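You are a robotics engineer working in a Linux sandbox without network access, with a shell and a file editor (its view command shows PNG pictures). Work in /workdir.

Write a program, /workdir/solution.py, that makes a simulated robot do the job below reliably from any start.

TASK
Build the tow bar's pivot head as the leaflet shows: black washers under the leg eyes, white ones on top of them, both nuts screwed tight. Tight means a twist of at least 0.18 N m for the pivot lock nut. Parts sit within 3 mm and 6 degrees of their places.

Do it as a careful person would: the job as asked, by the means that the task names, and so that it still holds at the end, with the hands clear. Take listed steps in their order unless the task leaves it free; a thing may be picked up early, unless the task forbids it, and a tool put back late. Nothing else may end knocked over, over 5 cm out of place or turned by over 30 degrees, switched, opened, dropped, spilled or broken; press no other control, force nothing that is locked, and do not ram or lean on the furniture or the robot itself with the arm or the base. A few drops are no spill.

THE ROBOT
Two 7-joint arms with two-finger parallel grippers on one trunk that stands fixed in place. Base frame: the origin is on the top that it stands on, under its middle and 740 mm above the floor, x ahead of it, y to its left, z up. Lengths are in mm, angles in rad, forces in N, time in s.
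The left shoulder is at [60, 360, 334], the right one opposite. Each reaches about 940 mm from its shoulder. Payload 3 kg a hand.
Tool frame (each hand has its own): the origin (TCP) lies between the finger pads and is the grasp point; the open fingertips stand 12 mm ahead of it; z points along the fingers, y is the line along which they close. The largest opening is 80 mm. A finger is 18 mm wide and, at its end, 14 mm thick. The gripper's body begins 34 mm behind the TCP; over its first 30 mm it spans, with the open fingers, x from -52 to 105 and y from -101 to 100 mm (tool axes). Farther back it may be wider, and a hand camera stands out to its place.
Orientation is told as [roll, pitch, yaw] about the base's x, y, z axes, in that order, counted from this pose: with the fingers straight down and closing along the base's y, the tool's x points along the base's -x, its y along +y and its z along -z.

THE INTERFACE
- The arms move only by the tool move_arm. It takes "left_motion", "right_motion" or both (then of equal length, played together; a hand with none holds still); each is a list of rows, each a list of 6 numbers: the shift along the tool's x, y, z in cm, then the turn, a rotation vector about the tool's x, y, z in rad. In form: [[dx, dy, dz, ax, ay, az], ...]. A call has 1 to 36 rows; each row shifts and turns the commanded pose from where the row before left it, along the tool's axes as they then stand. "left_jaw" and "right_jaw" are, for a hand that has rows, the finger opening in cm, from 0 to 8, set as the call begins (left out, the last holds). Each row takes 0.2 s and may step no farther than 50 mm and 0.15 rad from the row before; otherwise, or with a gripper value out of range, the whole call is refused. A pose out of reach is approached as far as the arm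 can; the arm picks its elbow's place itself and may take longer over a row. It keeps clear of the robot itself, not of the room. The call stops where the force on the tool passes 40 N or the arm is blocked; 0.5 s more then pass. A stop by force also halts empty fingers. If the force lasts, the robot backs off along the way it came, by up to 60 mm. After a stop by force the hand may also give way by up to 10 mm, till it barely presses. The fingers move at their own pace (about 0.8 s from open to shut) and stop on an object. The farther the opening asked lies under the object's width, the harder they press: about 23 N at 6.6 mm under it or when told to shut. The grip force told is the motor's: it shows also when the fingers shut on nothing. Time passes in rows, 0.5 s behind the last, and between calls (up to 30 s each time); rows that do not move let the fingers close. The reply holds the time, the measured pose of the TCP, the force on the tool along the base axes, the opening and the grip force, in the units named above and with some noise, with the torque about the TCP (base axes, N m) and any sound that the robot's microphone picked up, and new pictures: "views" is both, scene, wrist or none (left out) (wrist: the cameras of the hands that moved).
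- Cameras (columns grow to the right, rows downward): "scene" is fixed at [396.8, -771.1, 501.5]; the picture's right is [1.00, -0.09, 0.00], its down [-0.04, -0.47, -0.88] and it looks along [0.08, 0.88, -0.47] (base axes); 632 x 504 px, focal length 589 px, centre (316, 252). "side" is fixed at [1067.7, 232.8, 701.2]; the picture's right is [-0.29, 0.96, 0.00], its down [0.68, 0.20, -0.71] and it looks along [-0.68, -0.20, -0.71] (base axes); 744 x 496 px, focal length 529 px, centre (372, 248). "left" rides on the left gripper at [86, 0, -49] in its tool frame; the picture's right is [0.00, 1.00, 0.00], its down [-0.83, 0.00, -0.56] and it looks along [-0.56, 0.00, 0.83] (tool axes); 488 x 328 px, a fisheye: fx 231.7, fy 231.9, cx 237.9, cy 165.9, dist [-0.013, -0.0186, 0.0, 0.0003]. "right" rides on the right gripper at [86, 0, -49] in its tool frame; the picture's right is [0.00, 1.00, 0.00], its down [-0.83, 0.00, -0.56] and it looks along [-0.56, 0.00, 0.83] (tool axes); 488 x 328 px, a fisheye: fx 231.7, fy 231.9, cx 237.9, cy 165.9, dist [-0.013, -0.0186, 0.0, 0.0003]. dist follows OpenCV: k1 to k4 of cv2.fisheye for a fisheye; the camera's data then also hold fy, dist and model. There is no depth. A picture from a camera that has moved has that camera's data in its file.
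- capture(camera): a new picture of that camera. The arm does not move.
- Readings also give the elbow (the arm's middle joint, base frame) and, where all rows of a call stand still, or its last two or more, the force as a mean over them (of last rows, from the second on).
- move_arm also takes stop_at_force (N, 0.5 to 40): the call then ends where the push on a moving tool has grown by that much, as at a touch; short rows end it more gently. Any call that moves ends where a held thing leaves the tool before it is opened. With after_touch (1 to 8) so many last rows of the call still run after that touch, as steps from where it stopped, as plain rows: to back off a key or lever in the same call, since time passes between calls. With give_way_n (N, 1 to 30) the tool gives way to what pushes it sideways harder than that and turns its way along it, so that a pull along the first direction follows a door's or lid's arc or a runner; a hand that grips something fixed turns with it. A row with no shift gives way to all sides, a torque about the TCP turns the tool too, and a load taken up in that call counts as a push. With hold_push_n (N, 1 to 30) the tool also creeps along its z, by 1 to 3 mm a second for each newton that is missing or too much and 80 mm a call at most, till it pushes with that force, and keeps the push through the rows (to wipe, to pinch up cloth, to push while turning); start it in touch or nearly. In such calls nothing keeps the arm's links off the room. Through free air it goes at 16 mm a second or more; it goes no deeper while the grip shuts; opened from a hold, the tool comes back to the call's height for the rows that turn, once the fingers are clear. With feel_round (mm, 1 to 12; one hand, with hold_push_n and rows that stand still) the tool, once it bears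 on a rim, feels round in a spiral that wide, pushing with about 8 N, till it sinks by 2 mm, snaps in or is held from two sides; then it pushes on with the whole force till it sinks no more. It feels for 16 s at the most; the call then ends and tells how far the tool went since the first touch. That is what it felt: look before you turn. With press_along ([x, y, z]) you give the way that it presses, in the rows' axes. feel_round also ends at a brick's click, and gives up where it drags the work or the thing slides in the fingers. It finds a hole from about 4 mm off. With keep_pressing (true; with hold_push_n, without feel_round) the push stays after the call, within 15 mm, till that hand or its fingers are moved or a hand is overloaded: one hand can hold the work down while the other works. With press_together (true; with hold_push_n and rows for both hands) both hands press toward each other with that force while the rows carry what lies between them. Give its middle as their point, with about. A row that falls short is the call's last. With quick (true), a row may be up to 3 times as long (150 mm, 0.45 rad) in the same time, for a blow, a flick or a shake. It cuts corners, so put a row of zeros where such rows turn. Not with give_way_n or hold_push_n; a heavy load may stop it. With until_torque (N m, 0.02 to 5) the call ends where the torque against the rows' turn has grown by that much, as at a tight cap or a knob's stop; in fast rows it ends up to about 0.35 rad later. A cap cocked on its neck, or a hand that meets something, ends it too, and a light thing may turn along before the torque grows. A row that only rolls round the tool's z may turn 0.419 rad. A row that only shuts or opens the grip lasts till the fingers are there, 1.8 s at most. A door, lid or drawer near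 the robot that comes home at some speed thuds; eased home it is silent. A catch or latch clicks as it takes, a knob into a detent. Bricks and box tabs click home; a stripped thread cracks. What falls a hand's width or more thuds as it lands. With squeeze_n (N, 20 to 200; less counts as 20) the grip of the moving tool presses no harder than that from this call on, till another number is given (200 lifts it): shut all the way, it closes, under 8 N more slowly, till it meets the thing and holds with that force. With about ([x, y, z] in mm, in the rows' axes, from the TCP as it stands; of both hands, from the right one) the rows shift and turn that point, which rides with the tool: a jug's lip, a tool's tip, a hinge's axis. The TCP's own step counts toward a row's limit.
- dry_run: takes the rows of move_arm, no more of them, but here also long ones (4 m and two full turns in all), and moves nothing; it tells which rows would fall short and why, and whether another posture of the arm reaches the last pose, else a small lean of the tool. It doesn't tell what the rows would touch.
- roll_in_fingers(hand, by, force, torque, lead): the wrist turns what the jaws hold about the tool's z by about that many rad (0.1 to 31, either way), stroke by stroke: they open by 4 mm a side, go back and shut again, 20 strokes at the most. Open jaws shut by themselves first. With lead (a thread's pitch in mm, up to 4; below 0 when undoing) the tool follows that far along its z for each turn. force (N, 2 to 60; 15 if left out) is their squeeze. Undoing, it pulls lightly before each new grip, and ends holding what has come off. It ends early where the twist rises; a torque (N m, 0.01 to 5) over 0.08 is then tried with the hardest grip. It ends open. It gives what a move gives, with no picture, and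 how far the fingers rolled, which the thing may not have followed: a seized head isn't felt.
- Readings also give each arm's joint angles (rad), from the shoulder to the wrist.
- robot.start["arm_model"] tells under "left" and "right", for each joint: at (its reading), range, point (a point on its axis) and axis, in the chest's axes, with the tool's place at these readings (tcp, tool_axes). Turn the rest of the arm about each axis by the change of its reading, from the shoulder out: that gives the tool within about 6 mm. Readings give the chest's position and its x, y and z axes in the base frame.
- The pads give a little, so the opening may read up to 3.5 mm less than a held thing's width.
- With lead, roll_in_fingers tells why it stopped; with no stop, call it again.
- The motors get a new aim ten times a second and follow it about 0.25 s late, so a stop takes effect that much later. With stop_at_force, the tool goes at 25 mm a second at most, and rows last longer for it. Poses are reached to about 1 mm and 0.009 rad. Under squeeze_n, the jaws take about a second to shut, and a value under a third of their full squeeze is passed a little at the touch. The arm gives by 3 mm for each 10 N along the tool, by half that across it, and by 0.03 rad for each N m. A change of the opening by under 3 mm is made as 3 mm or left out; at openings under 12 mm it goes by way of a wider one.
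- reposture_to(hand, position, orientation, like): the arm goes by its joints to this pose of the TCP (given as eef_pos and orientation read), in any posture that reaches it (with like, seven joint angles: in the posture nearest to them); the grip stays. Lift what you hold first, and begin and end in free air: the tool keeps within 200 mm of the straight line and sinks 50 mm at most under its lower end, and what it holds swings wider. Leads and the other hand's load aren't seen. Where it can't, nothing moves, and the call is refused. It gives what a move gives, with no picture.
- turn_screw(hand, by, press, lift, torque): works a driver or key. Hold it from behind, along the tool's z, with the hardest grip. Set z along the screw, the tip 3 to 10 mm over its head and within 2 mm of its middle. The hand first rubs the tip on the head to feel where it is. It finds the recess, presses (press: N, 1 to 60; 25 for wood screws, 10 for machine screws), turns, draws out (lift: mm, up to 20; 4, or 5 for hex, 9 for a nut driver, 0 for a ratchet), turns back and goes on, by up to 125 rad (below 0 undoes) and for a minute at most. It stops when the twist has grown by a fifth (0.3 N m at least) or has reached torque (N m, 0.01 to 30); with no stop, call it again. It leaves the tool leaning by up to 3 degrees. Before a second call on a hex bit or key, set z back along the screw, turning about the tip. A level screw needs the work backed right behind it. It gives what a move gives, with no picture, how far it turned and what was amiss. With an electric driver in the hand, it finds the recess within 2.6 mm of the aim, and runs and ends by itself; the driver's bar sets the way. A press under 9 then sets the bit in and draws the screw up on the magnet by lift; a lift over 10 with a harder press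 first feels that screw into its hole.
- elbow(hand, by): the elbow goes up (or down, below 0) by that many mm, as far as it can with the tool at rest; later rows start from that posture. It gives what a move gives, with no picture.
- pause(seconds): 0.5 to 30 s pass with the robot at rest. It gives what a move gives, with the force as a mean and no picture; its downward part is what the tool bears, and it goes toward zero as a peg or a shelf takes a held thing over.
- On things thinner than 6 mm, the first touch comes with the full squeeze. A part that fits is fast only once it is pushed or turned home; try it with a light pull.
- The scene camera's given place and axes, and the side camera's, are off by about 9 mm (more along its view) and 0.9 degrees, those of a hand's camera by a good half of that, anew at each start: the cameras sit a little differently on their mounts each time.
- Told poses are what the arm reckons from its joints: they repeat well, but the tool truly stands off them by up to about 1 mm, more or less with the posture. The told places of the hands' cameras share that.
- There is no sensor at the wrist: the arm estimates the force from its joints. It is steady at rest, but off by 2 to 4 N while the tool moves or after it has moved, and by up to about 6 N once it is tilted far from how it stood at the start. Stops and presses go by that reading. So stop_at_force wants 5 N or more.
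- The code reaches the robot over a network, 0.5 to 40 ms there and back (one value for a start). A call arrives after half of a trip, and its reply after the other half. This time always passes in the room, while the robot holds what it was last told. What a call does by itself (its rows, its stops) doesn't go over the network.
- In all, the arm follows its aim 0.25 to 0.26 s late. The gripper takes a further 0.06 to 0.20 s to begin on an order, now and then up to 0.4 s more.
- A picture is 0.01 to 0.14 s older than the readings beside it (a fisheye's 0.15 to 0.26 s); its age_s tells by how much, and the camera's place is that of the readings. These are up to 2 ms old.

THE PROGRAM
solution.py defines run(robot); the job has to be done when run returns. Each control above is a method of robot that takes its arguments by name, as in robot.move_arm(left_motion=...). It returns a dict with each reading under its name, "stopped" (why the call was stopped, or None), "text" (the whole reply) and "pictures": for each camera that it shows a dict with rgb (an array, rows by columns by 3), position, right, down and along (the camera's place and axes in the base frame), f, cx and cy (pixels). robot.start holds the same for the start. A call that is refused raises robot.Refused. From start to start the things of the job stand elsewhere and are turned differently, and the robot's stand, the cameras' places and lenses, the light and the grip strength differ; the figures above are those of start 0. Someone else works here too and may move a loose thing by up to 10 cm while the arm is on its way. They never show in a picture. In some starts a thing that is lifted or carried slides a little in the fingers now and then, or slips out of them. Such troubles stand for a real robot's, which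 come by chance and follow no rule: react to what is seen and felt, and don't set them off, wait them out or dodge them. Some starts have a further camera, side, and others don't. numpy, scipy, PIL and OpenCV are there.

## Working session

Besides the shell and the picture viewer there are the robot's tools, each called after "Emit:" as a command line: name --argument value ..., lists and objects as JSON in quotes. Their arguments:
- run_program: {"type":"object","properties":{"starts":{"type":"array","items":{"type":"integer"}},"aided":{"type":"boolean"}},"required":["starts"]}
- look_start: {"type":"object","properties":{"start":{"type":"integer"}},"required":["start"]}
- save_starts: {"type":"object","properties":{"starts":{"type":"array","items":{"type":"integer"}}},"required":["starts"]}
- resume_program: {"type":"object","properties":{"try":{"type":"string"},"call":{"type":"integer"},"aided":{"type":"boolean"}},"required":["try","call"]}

Start 0 reads:
time: 0.0
left_eef_pos: [586.9, 298.3, 344.7]
left_orientation: [0.0, 0.0, 0.0]
left_contact_force: [0.0, 0.0, 0.0]
left_torque: [0.0, 0.0, 0.0]
left_gripper_width: 79.9
left_grip_force: 0.1
left_joint angles: [0.066, -0.061, 0.049, 2.108, 0.003, 1.094, 0.113]
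left_elbow: [123.1, 351.9, 653.8]
right_eef_pos: [593.6, -160.0, 297.5]
right_orientation: [0.0, 0.0, 0.0]
right_contact_force: [0.0, 0.0, 0.0]
right_torque: [0.0, 0.0, 0.0]
right_gripper_width: 79.9
right_grip_force: 0.2
right_joint angles: [0.278, 0.098, 0.084, 2.037, -0.01, 1.005, 0.365]
right_elbow: [167.1, -321.9, 639.9]
chest position: [0.0, -0.0, 334.1]
chest axes: [[1.0, 0.0002, 0.0], [-0.0002, 1.0, 0.0], [0.0, 0.0, 1.0]]
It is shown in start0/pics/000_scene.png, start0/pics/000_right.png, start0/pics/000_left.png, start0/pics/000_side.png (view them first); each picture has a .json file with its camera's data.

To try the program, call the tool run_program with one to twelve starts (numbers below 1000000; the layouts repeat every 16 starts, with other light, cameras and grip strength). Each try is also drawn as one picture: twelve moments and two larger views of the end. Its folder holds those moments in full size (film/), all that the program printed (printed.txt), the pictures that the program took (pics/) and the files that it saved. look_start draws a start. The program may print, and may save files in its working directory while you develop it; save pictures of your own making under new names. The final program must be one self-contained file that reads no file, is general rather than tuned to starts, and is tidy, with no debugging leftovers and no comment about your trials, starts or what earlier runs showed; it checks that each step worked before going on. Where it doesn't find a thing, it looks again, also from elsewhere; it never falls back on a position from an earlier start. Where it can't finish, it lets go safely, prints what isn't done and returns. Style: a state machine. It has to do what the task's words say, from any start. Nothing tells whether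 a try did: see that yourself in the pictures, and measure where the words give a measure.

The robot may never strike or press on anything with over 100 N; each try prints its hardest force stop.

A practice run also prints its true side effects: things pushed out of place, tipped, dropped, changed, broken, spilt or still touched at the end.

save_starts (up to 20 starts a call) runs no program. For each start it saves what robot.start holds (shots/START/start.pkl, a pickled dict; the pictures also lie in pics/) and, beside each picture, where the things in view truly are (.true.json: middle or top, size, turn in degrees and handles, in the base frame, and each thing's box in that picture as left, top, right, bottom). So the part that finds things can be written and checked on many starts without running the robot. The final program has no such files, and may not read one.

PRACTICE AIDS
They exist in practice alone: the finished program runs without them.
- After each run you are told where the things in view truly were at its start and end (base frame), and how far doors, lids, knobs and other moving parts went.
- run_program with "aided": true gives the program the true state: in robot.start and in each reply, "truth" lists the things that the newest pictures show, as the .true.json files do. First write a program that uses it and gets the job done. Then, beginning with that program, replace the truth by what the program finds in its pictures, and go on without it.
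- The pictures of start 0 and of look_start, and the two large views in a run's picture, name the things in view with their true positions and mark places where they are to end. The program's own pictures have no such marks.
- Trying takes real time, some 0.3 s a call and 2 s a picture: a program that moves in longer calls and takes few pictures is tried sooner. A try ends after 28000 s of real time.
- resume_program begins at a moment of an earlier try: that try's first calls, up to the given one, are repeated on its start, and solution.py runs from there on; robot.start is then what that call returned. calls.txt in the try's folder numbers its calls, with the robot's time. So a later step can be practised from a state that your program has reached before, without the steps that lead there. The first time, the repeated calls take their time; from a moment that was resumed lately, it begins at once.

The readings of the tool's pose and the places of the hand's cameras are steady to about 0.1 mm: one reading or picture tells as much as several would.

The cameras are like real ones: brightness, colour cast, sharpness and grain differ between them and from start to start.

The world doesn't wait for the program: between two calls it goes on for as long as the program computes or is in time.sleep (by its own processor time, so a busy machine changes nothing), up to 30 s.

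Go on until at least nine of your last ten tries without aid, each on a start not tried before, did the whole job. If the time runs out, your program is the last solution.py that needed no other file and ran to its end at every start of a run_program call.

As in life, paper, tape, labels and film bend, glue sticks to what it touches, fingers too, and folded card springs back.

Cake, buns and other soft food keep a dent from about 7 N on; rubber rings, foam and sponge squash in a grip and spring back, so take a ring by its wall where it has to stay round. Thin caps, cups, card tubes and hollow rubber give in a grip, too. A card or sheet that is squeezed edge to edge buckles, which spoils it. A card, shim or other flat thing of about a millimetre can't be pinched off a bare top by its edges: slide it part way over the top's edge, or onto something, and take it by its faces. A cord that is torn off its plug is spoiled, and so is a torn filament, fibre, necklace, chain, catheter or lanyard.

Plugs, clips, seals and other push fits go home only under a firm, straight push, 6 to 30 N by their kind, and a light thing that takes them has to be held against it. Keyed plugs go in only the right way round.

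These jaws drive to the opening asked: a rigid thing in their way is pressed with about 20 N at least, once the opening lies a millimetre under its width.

```bash
cd /workdir; ls -laR . | head -50; for f in start0/pics/*.json; do echo $f; cat $f; echo; done; nproc; free -g; python3 -c "import cv2, numpy, scipy; print(cv2.__version__, numpy.__version__, scipy.__version__)"; pip list 2>/dev/null
```

```text
.:
total 16
drwxr-xr-x  4 agent agent 4096 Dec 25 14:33 .
drwxr-xr-x 22 root  root  4096 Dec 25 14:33 ..
drwxr-xr-x  2 agent agent 4096 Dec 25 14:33 pics
drwxr-xr-x  3 agent agent 4096 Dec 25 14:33 start0

./pics:
total 8
drwxr-xr-x 2 agent agent 4096 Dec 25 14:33 .
drwxr-xr-x 4 agent agent 4096 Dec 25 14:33 ..

./start0:
total 12
drwxr-xr-x 3 agent agent 4096 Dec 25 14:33 .
drwxr-xr-x 4 agent agent 4096 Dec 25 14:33 ..
drwxr-xr-x 2 agent agent 4096 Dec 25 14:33 pics

./start0/pics:
total 1592
drwxr-xr-x 2 agent agent   4096 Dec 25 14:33 .
drwxr-xr-x 3 agent agent   4096 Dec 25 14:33 ..
-rw-r--r-- 1 agent agent    260 Jan  1  1970 000_left.json
-rw-r--r-- 1 agent agent 245163 Jan  1  1970 000_left.png
-rw-r--r-- 1 agent agent    264 Jan  1  1970 000_right.json
-rw-r--r-- 1 agent agent 245249 Jan  1  1970 000_right.png
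-rw-r--r-- 1 agent agent    193 Jan  1  1970 000_scene.json
-rw-r--r-- 1 agent agent 532252 Jan  1  1970 000_scene.png
-rw-r--r-- 1 agent agent    196 Jan  1  1970 000_side.json
-rw-r--r-- 1 agent agent 579524 Jan  1  1970 000_side.png
start0/pics/000_left.json
{"position": [500.5, 297.9, 393.2], "right": [0.0001, 1.0, 0.0001], "down": [0.8264, -0.0002, 0.563], "along": [0.563, 0.0, -0.8264], "f": 231.7, "cx": 237.9, "cy": 165.9, "fy": 231.9, "dist": [-0.013, -0.0186, 0.0, 0.0003], "model": "fisheye", "age_s": 0.248}
start0/pics/000_right.json
{"position": [507.4, -159.9, 346.5], "right": [-0.0, 1.0, 0.0004], "down": [0.8263, -0.0002, 0.5632], "along": [0.5632, 0.0003, -0.8263], "f": 231.7, "cx": 237.9, "cy": 165.9, "fy": 231.9, "dist": [-0.013, -0.0186, 0.0, 0.0003], "model": "fisheye", "age_s": 0.246}
start0/pics/000_scene.json
{"position": [396.8, -771.1, 501.5], "right": [0.9958, -0.092, 0.0], "down": [-0.0436, -0.4725, -0.8802], "along": [0.081, 0.8765, -0.4745], "f": 589.0, "cx": 316.0, "cy": 252.0, "age_s": 0.09}
start0/pics/000_side.json
{"position": [1067.7, 232.8, 701.2], "right": [-0.2882, 0.9576, 0.0], "down": [0.6754, 0.2033, -0.7088], "along": [-0.6788, -0.2043, -0.7054], "f": 529.4, "cx": 372.0, "cy": 248.0, "age_s": 0.093}
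2
               total        used        free      shared  buff/cache   available
Mem:               3           0           3           0           0           3
Swap:              0           0           0
4.12.0 2.3.5 1.16.1
```

View /workdir/start0/pics/000_scene.png

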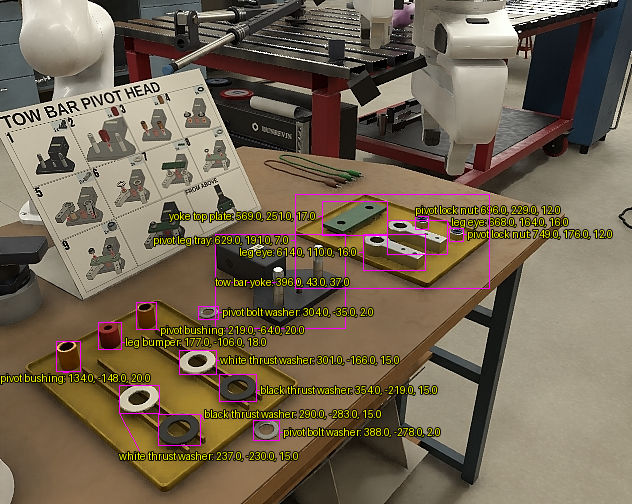

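View /workdir/start0/pics/000_right.png

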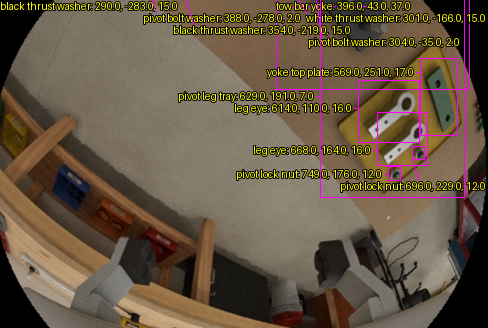

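View /workdir/start0/pics/000_left.png

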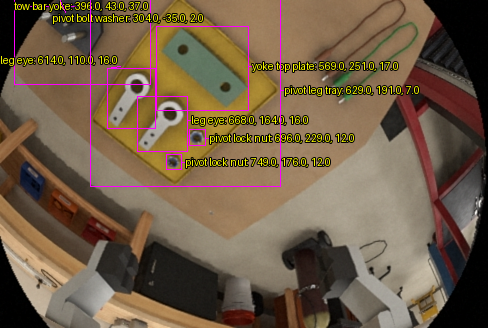

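View /workdir/start0/pics/000_side.png

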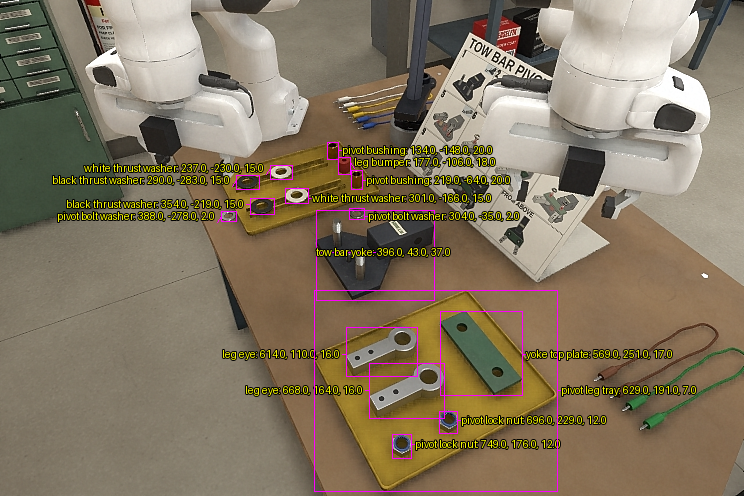

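Emit:
save_starts --starts '[0,1,2,3,4,5,6,7,8,9,10,11,12,13,14,15]'

```text
shots/0: start.pkl, pics/000_scene.true.json, pics/000_right.true.json, pics/000_left.true.json, pics/000_side.true.json
shots/1: start.pkl, pics/000_scene.true.json, pics/000_right.true.json, pics/000_left.true.json, pics/000_side.true.json
shots/2: start.pkl, pics/000_scene.true.json, pics/000_right.true.json, pics/000_left.true.json, pics/000_side.true.json
shots/3: start.pkl, pics/000_scene.true.json, pics/000_right.true.json, pics/000_left.true.json, pics/000_side.true.json
shots/4: start.pkl, pics/000_scene.true.json, pics/000_right.true.json, pics/000_left.true.json, pics/000_side.true.json
shots/5: start.pkl, pics/000_scene.true.json, pics/000_right.true.json, pics/000_left.true.json, pics/000_side.true.json
shots/6: start.pkl, pics/000_scene.true.json, pics/000_right.true.json, pics/000_left.true.json, pics/000_side.true.json
shots/7: start.pkl, pics/000_scene.true.json, pics/000_right.true.json, pics/000_left.true.json, pics/000_side.true.json
shots/8: start.pkl, pics/000_scene.true.json, pics/000_right.true.json, pics/000_left.true.json, pics/000_side.true.json
shots/9: start.pkl, pics/000_scene.true.json, pics/000_right.true.json, pics/000_left.true.json, pics/000_side.true.json
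shots/10: start.pkl, pics/000_scene.true.json, pics/000_right.true.json, pics/000_left.true.json, pics/000_side.true.json
shots/11: start.pkl, pics/000_scene.true.json, pics/000_right.true.json, pics/000_left.true.json, pics/000_side.true.json
shots/12: start.pkl, pics/000_scene.true.json, pics/000_right.true.json, pics/000_left.true.json, pics/000_side.true.json
shots/13: start.pkl, pics/000_scene.true.json, pics/000_right.true.json, pics/000_left.true.json, pics/000_side.true.json
shots/14: start.pkl, pics/000_scene.true.json, pics/000_right.true.json, pics/000_left.true.json, pics/000_side.true.json
shots/15: start.pkl, pics/000_scene.true.json, pics/000_right.true.json, pics/000_left.true.json, pics/000_side.true.json
```

```bash
cd /workdir; ls -R shots/0; cat shots/0/pics/000_scene.true.json; echo; cat shots/0/pics/000_side.true.json; python3 -c "
import pickle
s=pickle.load(open('shots/0/start.pkl','rb'))
for k,v in s.items():
    if k=='pictures':
        for c,p in v.items(): print(c,{a:(b if a!='rgb' else b.shape) for a,b in p.items()})
    else: print(k,':',v)
"
```

```text
shots/0:
pics
start.pkl

shots/0/pics:
000_left.json
000_left.png
000_left.true.json
000_right.json
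000_right.png
000_right.true.json
000_scene.json
000_scene.png
000_scene.true.json
000_side.json
000_side.png
000_side.true.json
{"time_s": 0.0, "things": [{"name": "tow bar yoke", "centre": [396.0, 43.0, 37.0], "size": [156.0, 197.0, 73.0], "yaw": 45.0, "tilt": 0, "foot_top_z": [0.0, 73.0], "box": [215, 234, 345, 328]}, {"name": "pivot bushing", "centre": [134.0, -148.0, 20.0], "size": [24.0, 24.0, 31.0], "yaw": 45.0, "tilt": 0, "foot_top_z": [4.0, 35.0], "box": [56, 341, 80, 371]}, {"name": "black thrust washer", "centre": [290.0, -283.0, 15.0], "size": [46.0, 46.0, 4.0], "yaw": 45.0, "tilt": 0, "foot_top_z": [13.0, 17.0], "box": [158, 414, 200, 445]}, {"name": "leg eye", "centre": [614.0, 110.0, 16.0], "size": [46.0, 115.0, 23.0], "yaw": 45.0, "tilt": 0, "foot_top_z": [4.0, 27.0], "box": [363, 234, 425, 270]}, {"name": "white thrust washer", "centre": [237.0, -230.0, 15.0], "size": [46.0, 46.0, 4.0], "yaw": 45.0, "tilt": 0, "foot_top_z": [13.0, 17.0], "box": [119, 385, 159, 413]}, {"name": "pivot bolt washer", "centre": [388.0, -278.0, 2.0], "size": [30.0, 30.0, 3.0], "yaw": 96.0, "tilt": 0, "foot_top_z": [0.0, 3.0], "box": [253, 420, 279, 440]}, {"name": "pivot bushing", "centre": [219.0, -64.0, 20.0], "size": [24.0, 24.0, 31.0], "yaw": 45.0, "tilt": 0, "foot_top_z": [4.0, 35.0], "box": [136, 302, 156, 329]}, {"name": "black thrust washer", "centre": [354.0, -219.0, 15.0], "size": [46.0, 46.0, 4.0], "yaw": 45.0, "tilt": 0, "foot_top_z": [13.0, 17.0], "box": [219, 374, 256, 401]}, {"name": "leg eye", "centre": [668.0, 164.0, 16.0], "size": [46.0, 115.0, 23.0], "yaw": 45.0, "tilt": 0, "foot_top_z": [4.0, 27.0], "box": [387, 220, 447, 254]}, {"name": "white thrust washer", "centre": [301.0, -166.0, 15.0], "size": [46.0, 46.0, 4.0], "yaw": 45.0, "tilt": 0, "foot_top_z":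 [13.0, 17.0], "box": [179, 350, 216, 374]}, {"name": "pivot bolt washer", "centre": [304.0, -35.0, 2.0], "size": [30.0, 30.0, 3.0], "yaw": -50.0, "tilt": 0, "foot_top_z": [0.0, 3.0], "box": [198, 306, 218, 319]}, {"name": "leg bumper", "centre": [177.0, -106.0, 18.0], "size": [26.0, 26.0, 28.0], "yaw": 45.0, "tilt": 0, "foot_top_z": [4.0, 32.0], "box": [98, 322, 121, 349]}, {"name": "yoke top plate", "centre": [569.0, 251.0, 17.0], "size": [144.0, 50.0, 8.0], "yaw": 45.0, "tilt": 0, "foot_top_z": [13.0, 21.0], "box": [322, 201, 387, 235]}, {"name": "pivot lock nut", "centre": [749.0, 176.0, 12.0], "size": [24.0, 28.0, 16.0], "yaw": 45.0, "tilt": 0, "foot_top_z": [4.0, 20.0], "box": [449, 228, 463, 241]}, {"name": "pivot lock nut", "centre": [696.0, 229.0, 12.0], "size": [24.0, 28.0, 16.0], "yaw": 45.0, "tilt": 0, "foot_top_z": [4.0, 20.0], "box": [415, 216, 428, 229]}, {"name": "pivot leg tray", "centre": [629.0, 191.0, 7.0], "size": [230.0, 290.0, 13.0], "yaw": 45.0, "tilt": 0, "foot_top_z": [0.0, 13.0], "box": [295, 194, 489, 288]}]}
{"time_s": 0.0, "things": [{"name": "tow bar yoke", "centre": [396.0, 43.0, 37.0], "size": [156.0, 197.0, 73.0], "yaw": 45.0, "tilt": 0, "foot_top_z": [0.0, 73.0], "box": [316, 210, 434, 300]}, {"name": "pivot bushing", "centre": [134.0, -148.0, 20.0], "size": [24.0, 24.0, 31.0], "yaw": 45.0, "tilt": 0, "foot_top_z": [4.0, 35.0], "box": [327, 142, 338, 159]}, {"name": "black thrust washer", "centre": [290.0, -283.0, 15.0], "size": [46.0, 46.0, 4.0], "yaw": 45.0, "tilt": 0, "foot_top_z": [13.0, 17.0], "box": [236, 175, 259, 189]}, {"name": "leg eye", "centre": [614.0, 110.0, 16.0], "size": [46.0, 115.0, 23.0], "yaw": 45.0, "tilt": 0, "foot_top_z": [4.0, 27.0], "box": [346, 327, 417, 376]}, {"name": "white thrust washer", "centre": [237.0,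 -230.0, 15.0], "size": [46.0, 46.0, 4.0], "yaw": 45.0, "tilt": 0, "foot_top_z": [13.0, 17.0], "box": [270, 165, 292, 179]}, {"name": "pivot bolt washer", "centre": [388.0, -278.0, 2.0], "size": [30.0, 30.0, 3.0], "yaw": 96.0, "tilt": 0, "foot_top_z": [0.0, 3.0], "box": [221, 211, 236, 221]}, {"name": "pivot bushing", "centre": [219.0, -64.0, 20.0], "size": [24.0, 24.0, 31.0], "yaw": 45.0, "tilt": 0, "foot_top_z": [4.0, 35.0], "box": [351, 170, 362, 189]}, {"name": "black thrust washer", "centre": [354.0, -219.0, 15.0], "size": [46.0, 46.0, 4.0], "yaw": 45.0, "tilt": 0, "foot_top_z": [13.0, 17.0], "box": [250, 198, 274, 214]}, {"name": "leg eye", "centre": [668.0, 164.0, 16.0], "size": [46.0, 115.0, 23.0], "yaw": 45.0, "tilt": 0, "foot_top_z": [4.0, 27.0], "box": [369, 363, 444, 418]}, {"name": "white thrust washer", "centre": [301.0, -166.0, 15.0], "size": [46.0, 46.0, 4.0], "yaw": 45.0, "tilt": 0, "foot_top_z": [13.0, 17.0], "box": [285, 188, 308, 203]}, {"name": "pivot bolt washer", "centre": [304.0, -35.0, 2.0], "size": [30.0, 30.0, 3.0], "yaw": -50.0, "tilt": 0, "foot_top_z": [0.0, 3.0], "box": [349, 208, 364, 219]}, {"name": "leg bumper", "centre": [177.0, -106.0, 18.0], "size": [26.0, 26.0, 28.0], "yaw": 45.0, "tilt": 0, "foot_top_z": [4.0, 32.0], "box": [338, 157, 350, 174]}, {"name": "yoke top plate", "centre": [569.0, 251.0, 17.0], "size": [144.0, 50.0, 8.0], "yaw": 45.0, "tilt": 0, "foot_top_z": [13.0, 21.0], "box": [440, 311, 522, 395]}, {"name": "pivot lock nut", "centre": [749.0, 176.0, 12.0], "size": [24.0, 28.0, 16.0], "yaw": 45.0, "tilt": 0, "foot_top_z": [4.0, 20.0], "box": [392, 434, 411, 458]}, {"name": "pivot lock nut", "centre": [696.0, 229.0, 12.0], "size": [24.0, 28.0, 16.0], "yaw": 45.0, "tilt": 0, "foot_top_z": [4.0, 20.0], "box": [439, 411, 457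, 433]}, {"name": "pivot leg tray", "centre": [629.0, 191.0, 7.0], "size": [230.0, 290.0, 13.0], "yaw": 45.0, "tilt": 0, "foot_top_z": [0.0, 13.0], "box": [314, 290, 557, 491]}]}stopped : None
text : time: 0.0
left_eef_pos: [586.9, 298.3, 344.7]
left_orientation: [0.0, 0.0, 0.0]
left_contact_force: [0.0, 0.0, 0.0]
left_torque: [0.0, 0.0, 0.0]
left_gripper_width: 79.9
left_grip_force: 0.1
left_joint angles: [0.066, -0.061, 0.049, 2.108, 0.003, 1.094, 0.113]
left_elbow: [123.1, 351.9, 653.8]
right_eef_pos: [593.6, -160.0, 297.5]
right_orientation: [0.0, 0.0, 0.0]
right_contact_force: [0.0, 0.0, 0.0]
right_torque: [0.0, 0.0, 0.0]
right_gripper_width: 79.9
right_grip_force: 0.2
right_joint angles: [0.278, 0.098, 0.084, 2.037, -0.01, 1.005, 0.365]
right_elbow: [167.1, -321.9, 639.9]
chest position: [0.0, -0.0, 334.1]
chest axes: [[1.0, 0.0002, 0.0], [-0.0002, 1.0, 0.0], [0.0, 0.0, 1.0]]
time : 0.0
left_eef_pos : [586.9, 298.3, 344.7]
left_orientation : [0.0, 0.0, 0.0]
left_contact_force : [0.0, 0.0, 0.0]
left_torque : [0.0, 0.0, 0.0]
left_gripper_width : 79.9
left_grip_force : 0.1
left_joint angles : [0.066, -0.061, 0.049, 2.108, 0.003, 1.094, 0.113]
left_elbow : [123.1, 351.9, 653.8]
right_eef_pos : [593.6, -160.0, 297.5]
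right_orientation : [0.0, 0.0, 0.0]
right_contact_force : [0.0, 0.0, 0.0]
right_torque : [0.0, 0.0, 0.0]
right_gripper_width : 79.9
right_grip_force : 0.2
right_joint angles : [0.278, 0.098, 0.084, 2.037, -0.01, 1.005, 0.365]
right_elbow : [167.1, -321.9, 639.9]
chest position : [0.0, -0.0, 334.1]
chest axes : [[1.0, 0.0002, 0.0], [-0.0002, 1.0, 0.0], [0.0, 0.0, 1.0]]
scene {'position': array([ 396.8, -771.1,  501.5]), 'right': array([ 0.9958, -0.092 ,  0.    ]), 'down': array([-0.0436, -0.4725, -0.8802]), 'along': array([ 0.081 ,  0.8765, -0.4745]), 'f': 589.0, 'cx': 316.0, 'cy': 252.0, 'age_s': 0.09, 'rgb': (504, 632, 3)}
right {'position': array([ 507.4, -159.9,  346.5]), 'right': array([-0.e+00,  1.e+00,  4.e-04]), 'down': array([ 8.263e-01, -2.000e-04,  5.632e-01]), 'along': array([ 5.632e-01,  3.000e-04, -8.263e-01]), 'f': 231.7, 'cx': 237.9, 'cy': 165.9, 'fy': 231.9, 'dist': array([-0.013 , -0.0186,  0.    ,  0.0003]), 'model': 'fisheye', 'age_s': 0.246, 'rgb': (328, 488, 3)}
left {'position': array([500.5, 297.9, 393.2]), 'right': array([1.e-04, 1.e+00, 1.e-04]), 'down': array([ 8.264e-01, -2.000e-04,  5.630e-01]), 'along': array([ 0.563 ,  0.    , -0.8264]), 'f': 231.7, 'cx': 237.9, 'cy': 165.9, 'fy': 231.9, 'dist': array([-0.013 , -0.0186,  0.    ,  0.0003]), 'model': 'fisheye', 'age_s': 0.248, 'rgb': (328, 488, 3)}
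side {'position': array([1067.7,  232.8,  701.2]), 'right': array([-0.2882,  0.9576,  0.    ]), 'down': array([ 0.6754,  0.2033, -0.7088]), 'along': array([-0.6788, -0.2043, -0.7054]), 'f': 529.4, 'cx': 372.0, 'cy': 248.0, 'age_s': 0.093, 'rgb': (496, 744, 3)}
arm_model : {'left': {'at': [0.06632, -0.06074, 0.04904, 2.10783, 0.00349, 1.09415, 0.1138], 'range': [[-2.86234, 2.86234], [-1.72788, 1.72788], [-2.86234, 2.86234], [0.10472, 3.03687], [-2.86234, 2.86234], [-0.57596, 3.12414], [-3.64774, 2.07694]], 'point': [[60.0, 360.0, 0.0], [60.0, 360.0, 0.0], [40.9, 361.3, 315.5], [122.7, 351.8, 320.5], [499.3, 308.4, 217.7], [499.3, 308.4, 217.7], [586.7, 298.4, 110.7]], 'axis': [[0.0, 0.0, -1.0], [0.0663, 0.9978, 0.0], [0.0606, -0.004, -0.9982], [0.1151, 0.9933, 0.003], [-0.8829, 0.101, 0.4585], [0.1136, 0.9935, -0.0001], [-0.0003, 0.0001, 1.0]], 'slides': [False, False, False, False, False, False, False], 'tcp': [586.8, 298.4, 10.7], 'tool_axes': [[-1.0, 0.0, -0.0003], [0.0, 1.0, -0.0001], [0.0003, -0.0001, -1.0]]}, 'right': {'at': [0.27663, 0.09844, 0.08395, 2.0375, -0.0096, 1.00548, 0.3653], 'range': [[-2.86234, 2.86234], [-1.72788, 1.72788], [-2.86234, 2.86234], [0.10472, 3.03687], [-2.86234, 2.86234], [-0.57596, 3.12414], [-3.64774, 2.07694]], 'point': [[60.0, -360.0, 0.0], [60.0, -360.0, 0.0], [89.9, -351.5, 314.5], [166.7, -322.5, 306.4], [511.2, -191.6, 170.5], [511.2, -191.6, 170.5], [593.4, -160.1, 63.6]], 'axis': [[0.0, 0.0, 1.0], [-0.2732, 0.962, 0.0], [0.0946, 0.0269, 0.9952], [-0.3525, 0.9358, 0.0082], [0.7889, 0.3019, -0.5353], [-0.3573, 0.934, 0.0001], [0.0004, 0.0003, -1.0]], 'slides': [False, False, False, False, False, False, False], 'tcp': [593.4, -160.1, -36.4], 'tool_axes': [[-1.0, -0.0001, -0.0004], [-0.0001, 1.0, 0.0003], [0.0004, 0.0003, -1.0]]}}
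```

```bash
cd /workdir; mkdir -p tmp; python3 -c "
import cv2, numpy as np
for cam in ['scene','side']:
  for g in range(4):
    ims=[cv2.imread(f'shots/{i}/pics/000_{cam}.png') for i in range(4*g,4*g+4)]
    print([None if i is None else i.shape for i in ims])
    H=max(i.shape[0] for i in ims if i is not None); W=max(i.shape[1] for i in ims if i is not None)
    o=np.zeros((2*H,2*W,3),np.uint8)
    for k,i in enumerate(ims):
        if i is not None: o[(k//2)*H:(k//2)*H+i.shape[0],(k%2)*W:(k%2)*W+i.shape[1]]=i
    cv2.imwrite(f'tmp/m_{cam}{g}.png',o)
im=cv2.imread('shots/0/pics/000_scene.png')
cv2.imwrite('tmp/leaf.png',cv2.resize(im[60:310,0:270],None,fx=5,fy=5,interpolation=cv2.INTER_CUBIC))
"
```

```text
[(504, 632, 3), (504, 632, 3), (504, 632, 3), (504, 632, 3)]
[(504, 632, 3), (504, 632, 3), (504, 632, 3), (504, 632, 3)]
[(504, 632, 3), (504, 632, 3), (504, 632, 3), (504, 632, 3)]
[(504, 632, 3), (504, 632, 3), (504, 632, 3), (504, 632, 3)]
[(496, 744, 3), (496, 744, 3), (496, 744, 3), (496, 744, 3)]
[(496, 744, 3), (496, 744, 3), (496, 744, 3), (496, 744, 3)]
[(496, 744, 3), (496, 744, 3), (496, 744, 3), (496, 744, 3)]
[(496, 744, 3), (496, 744, 3), (496, 744, 3), (496, 744, 3)]
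```

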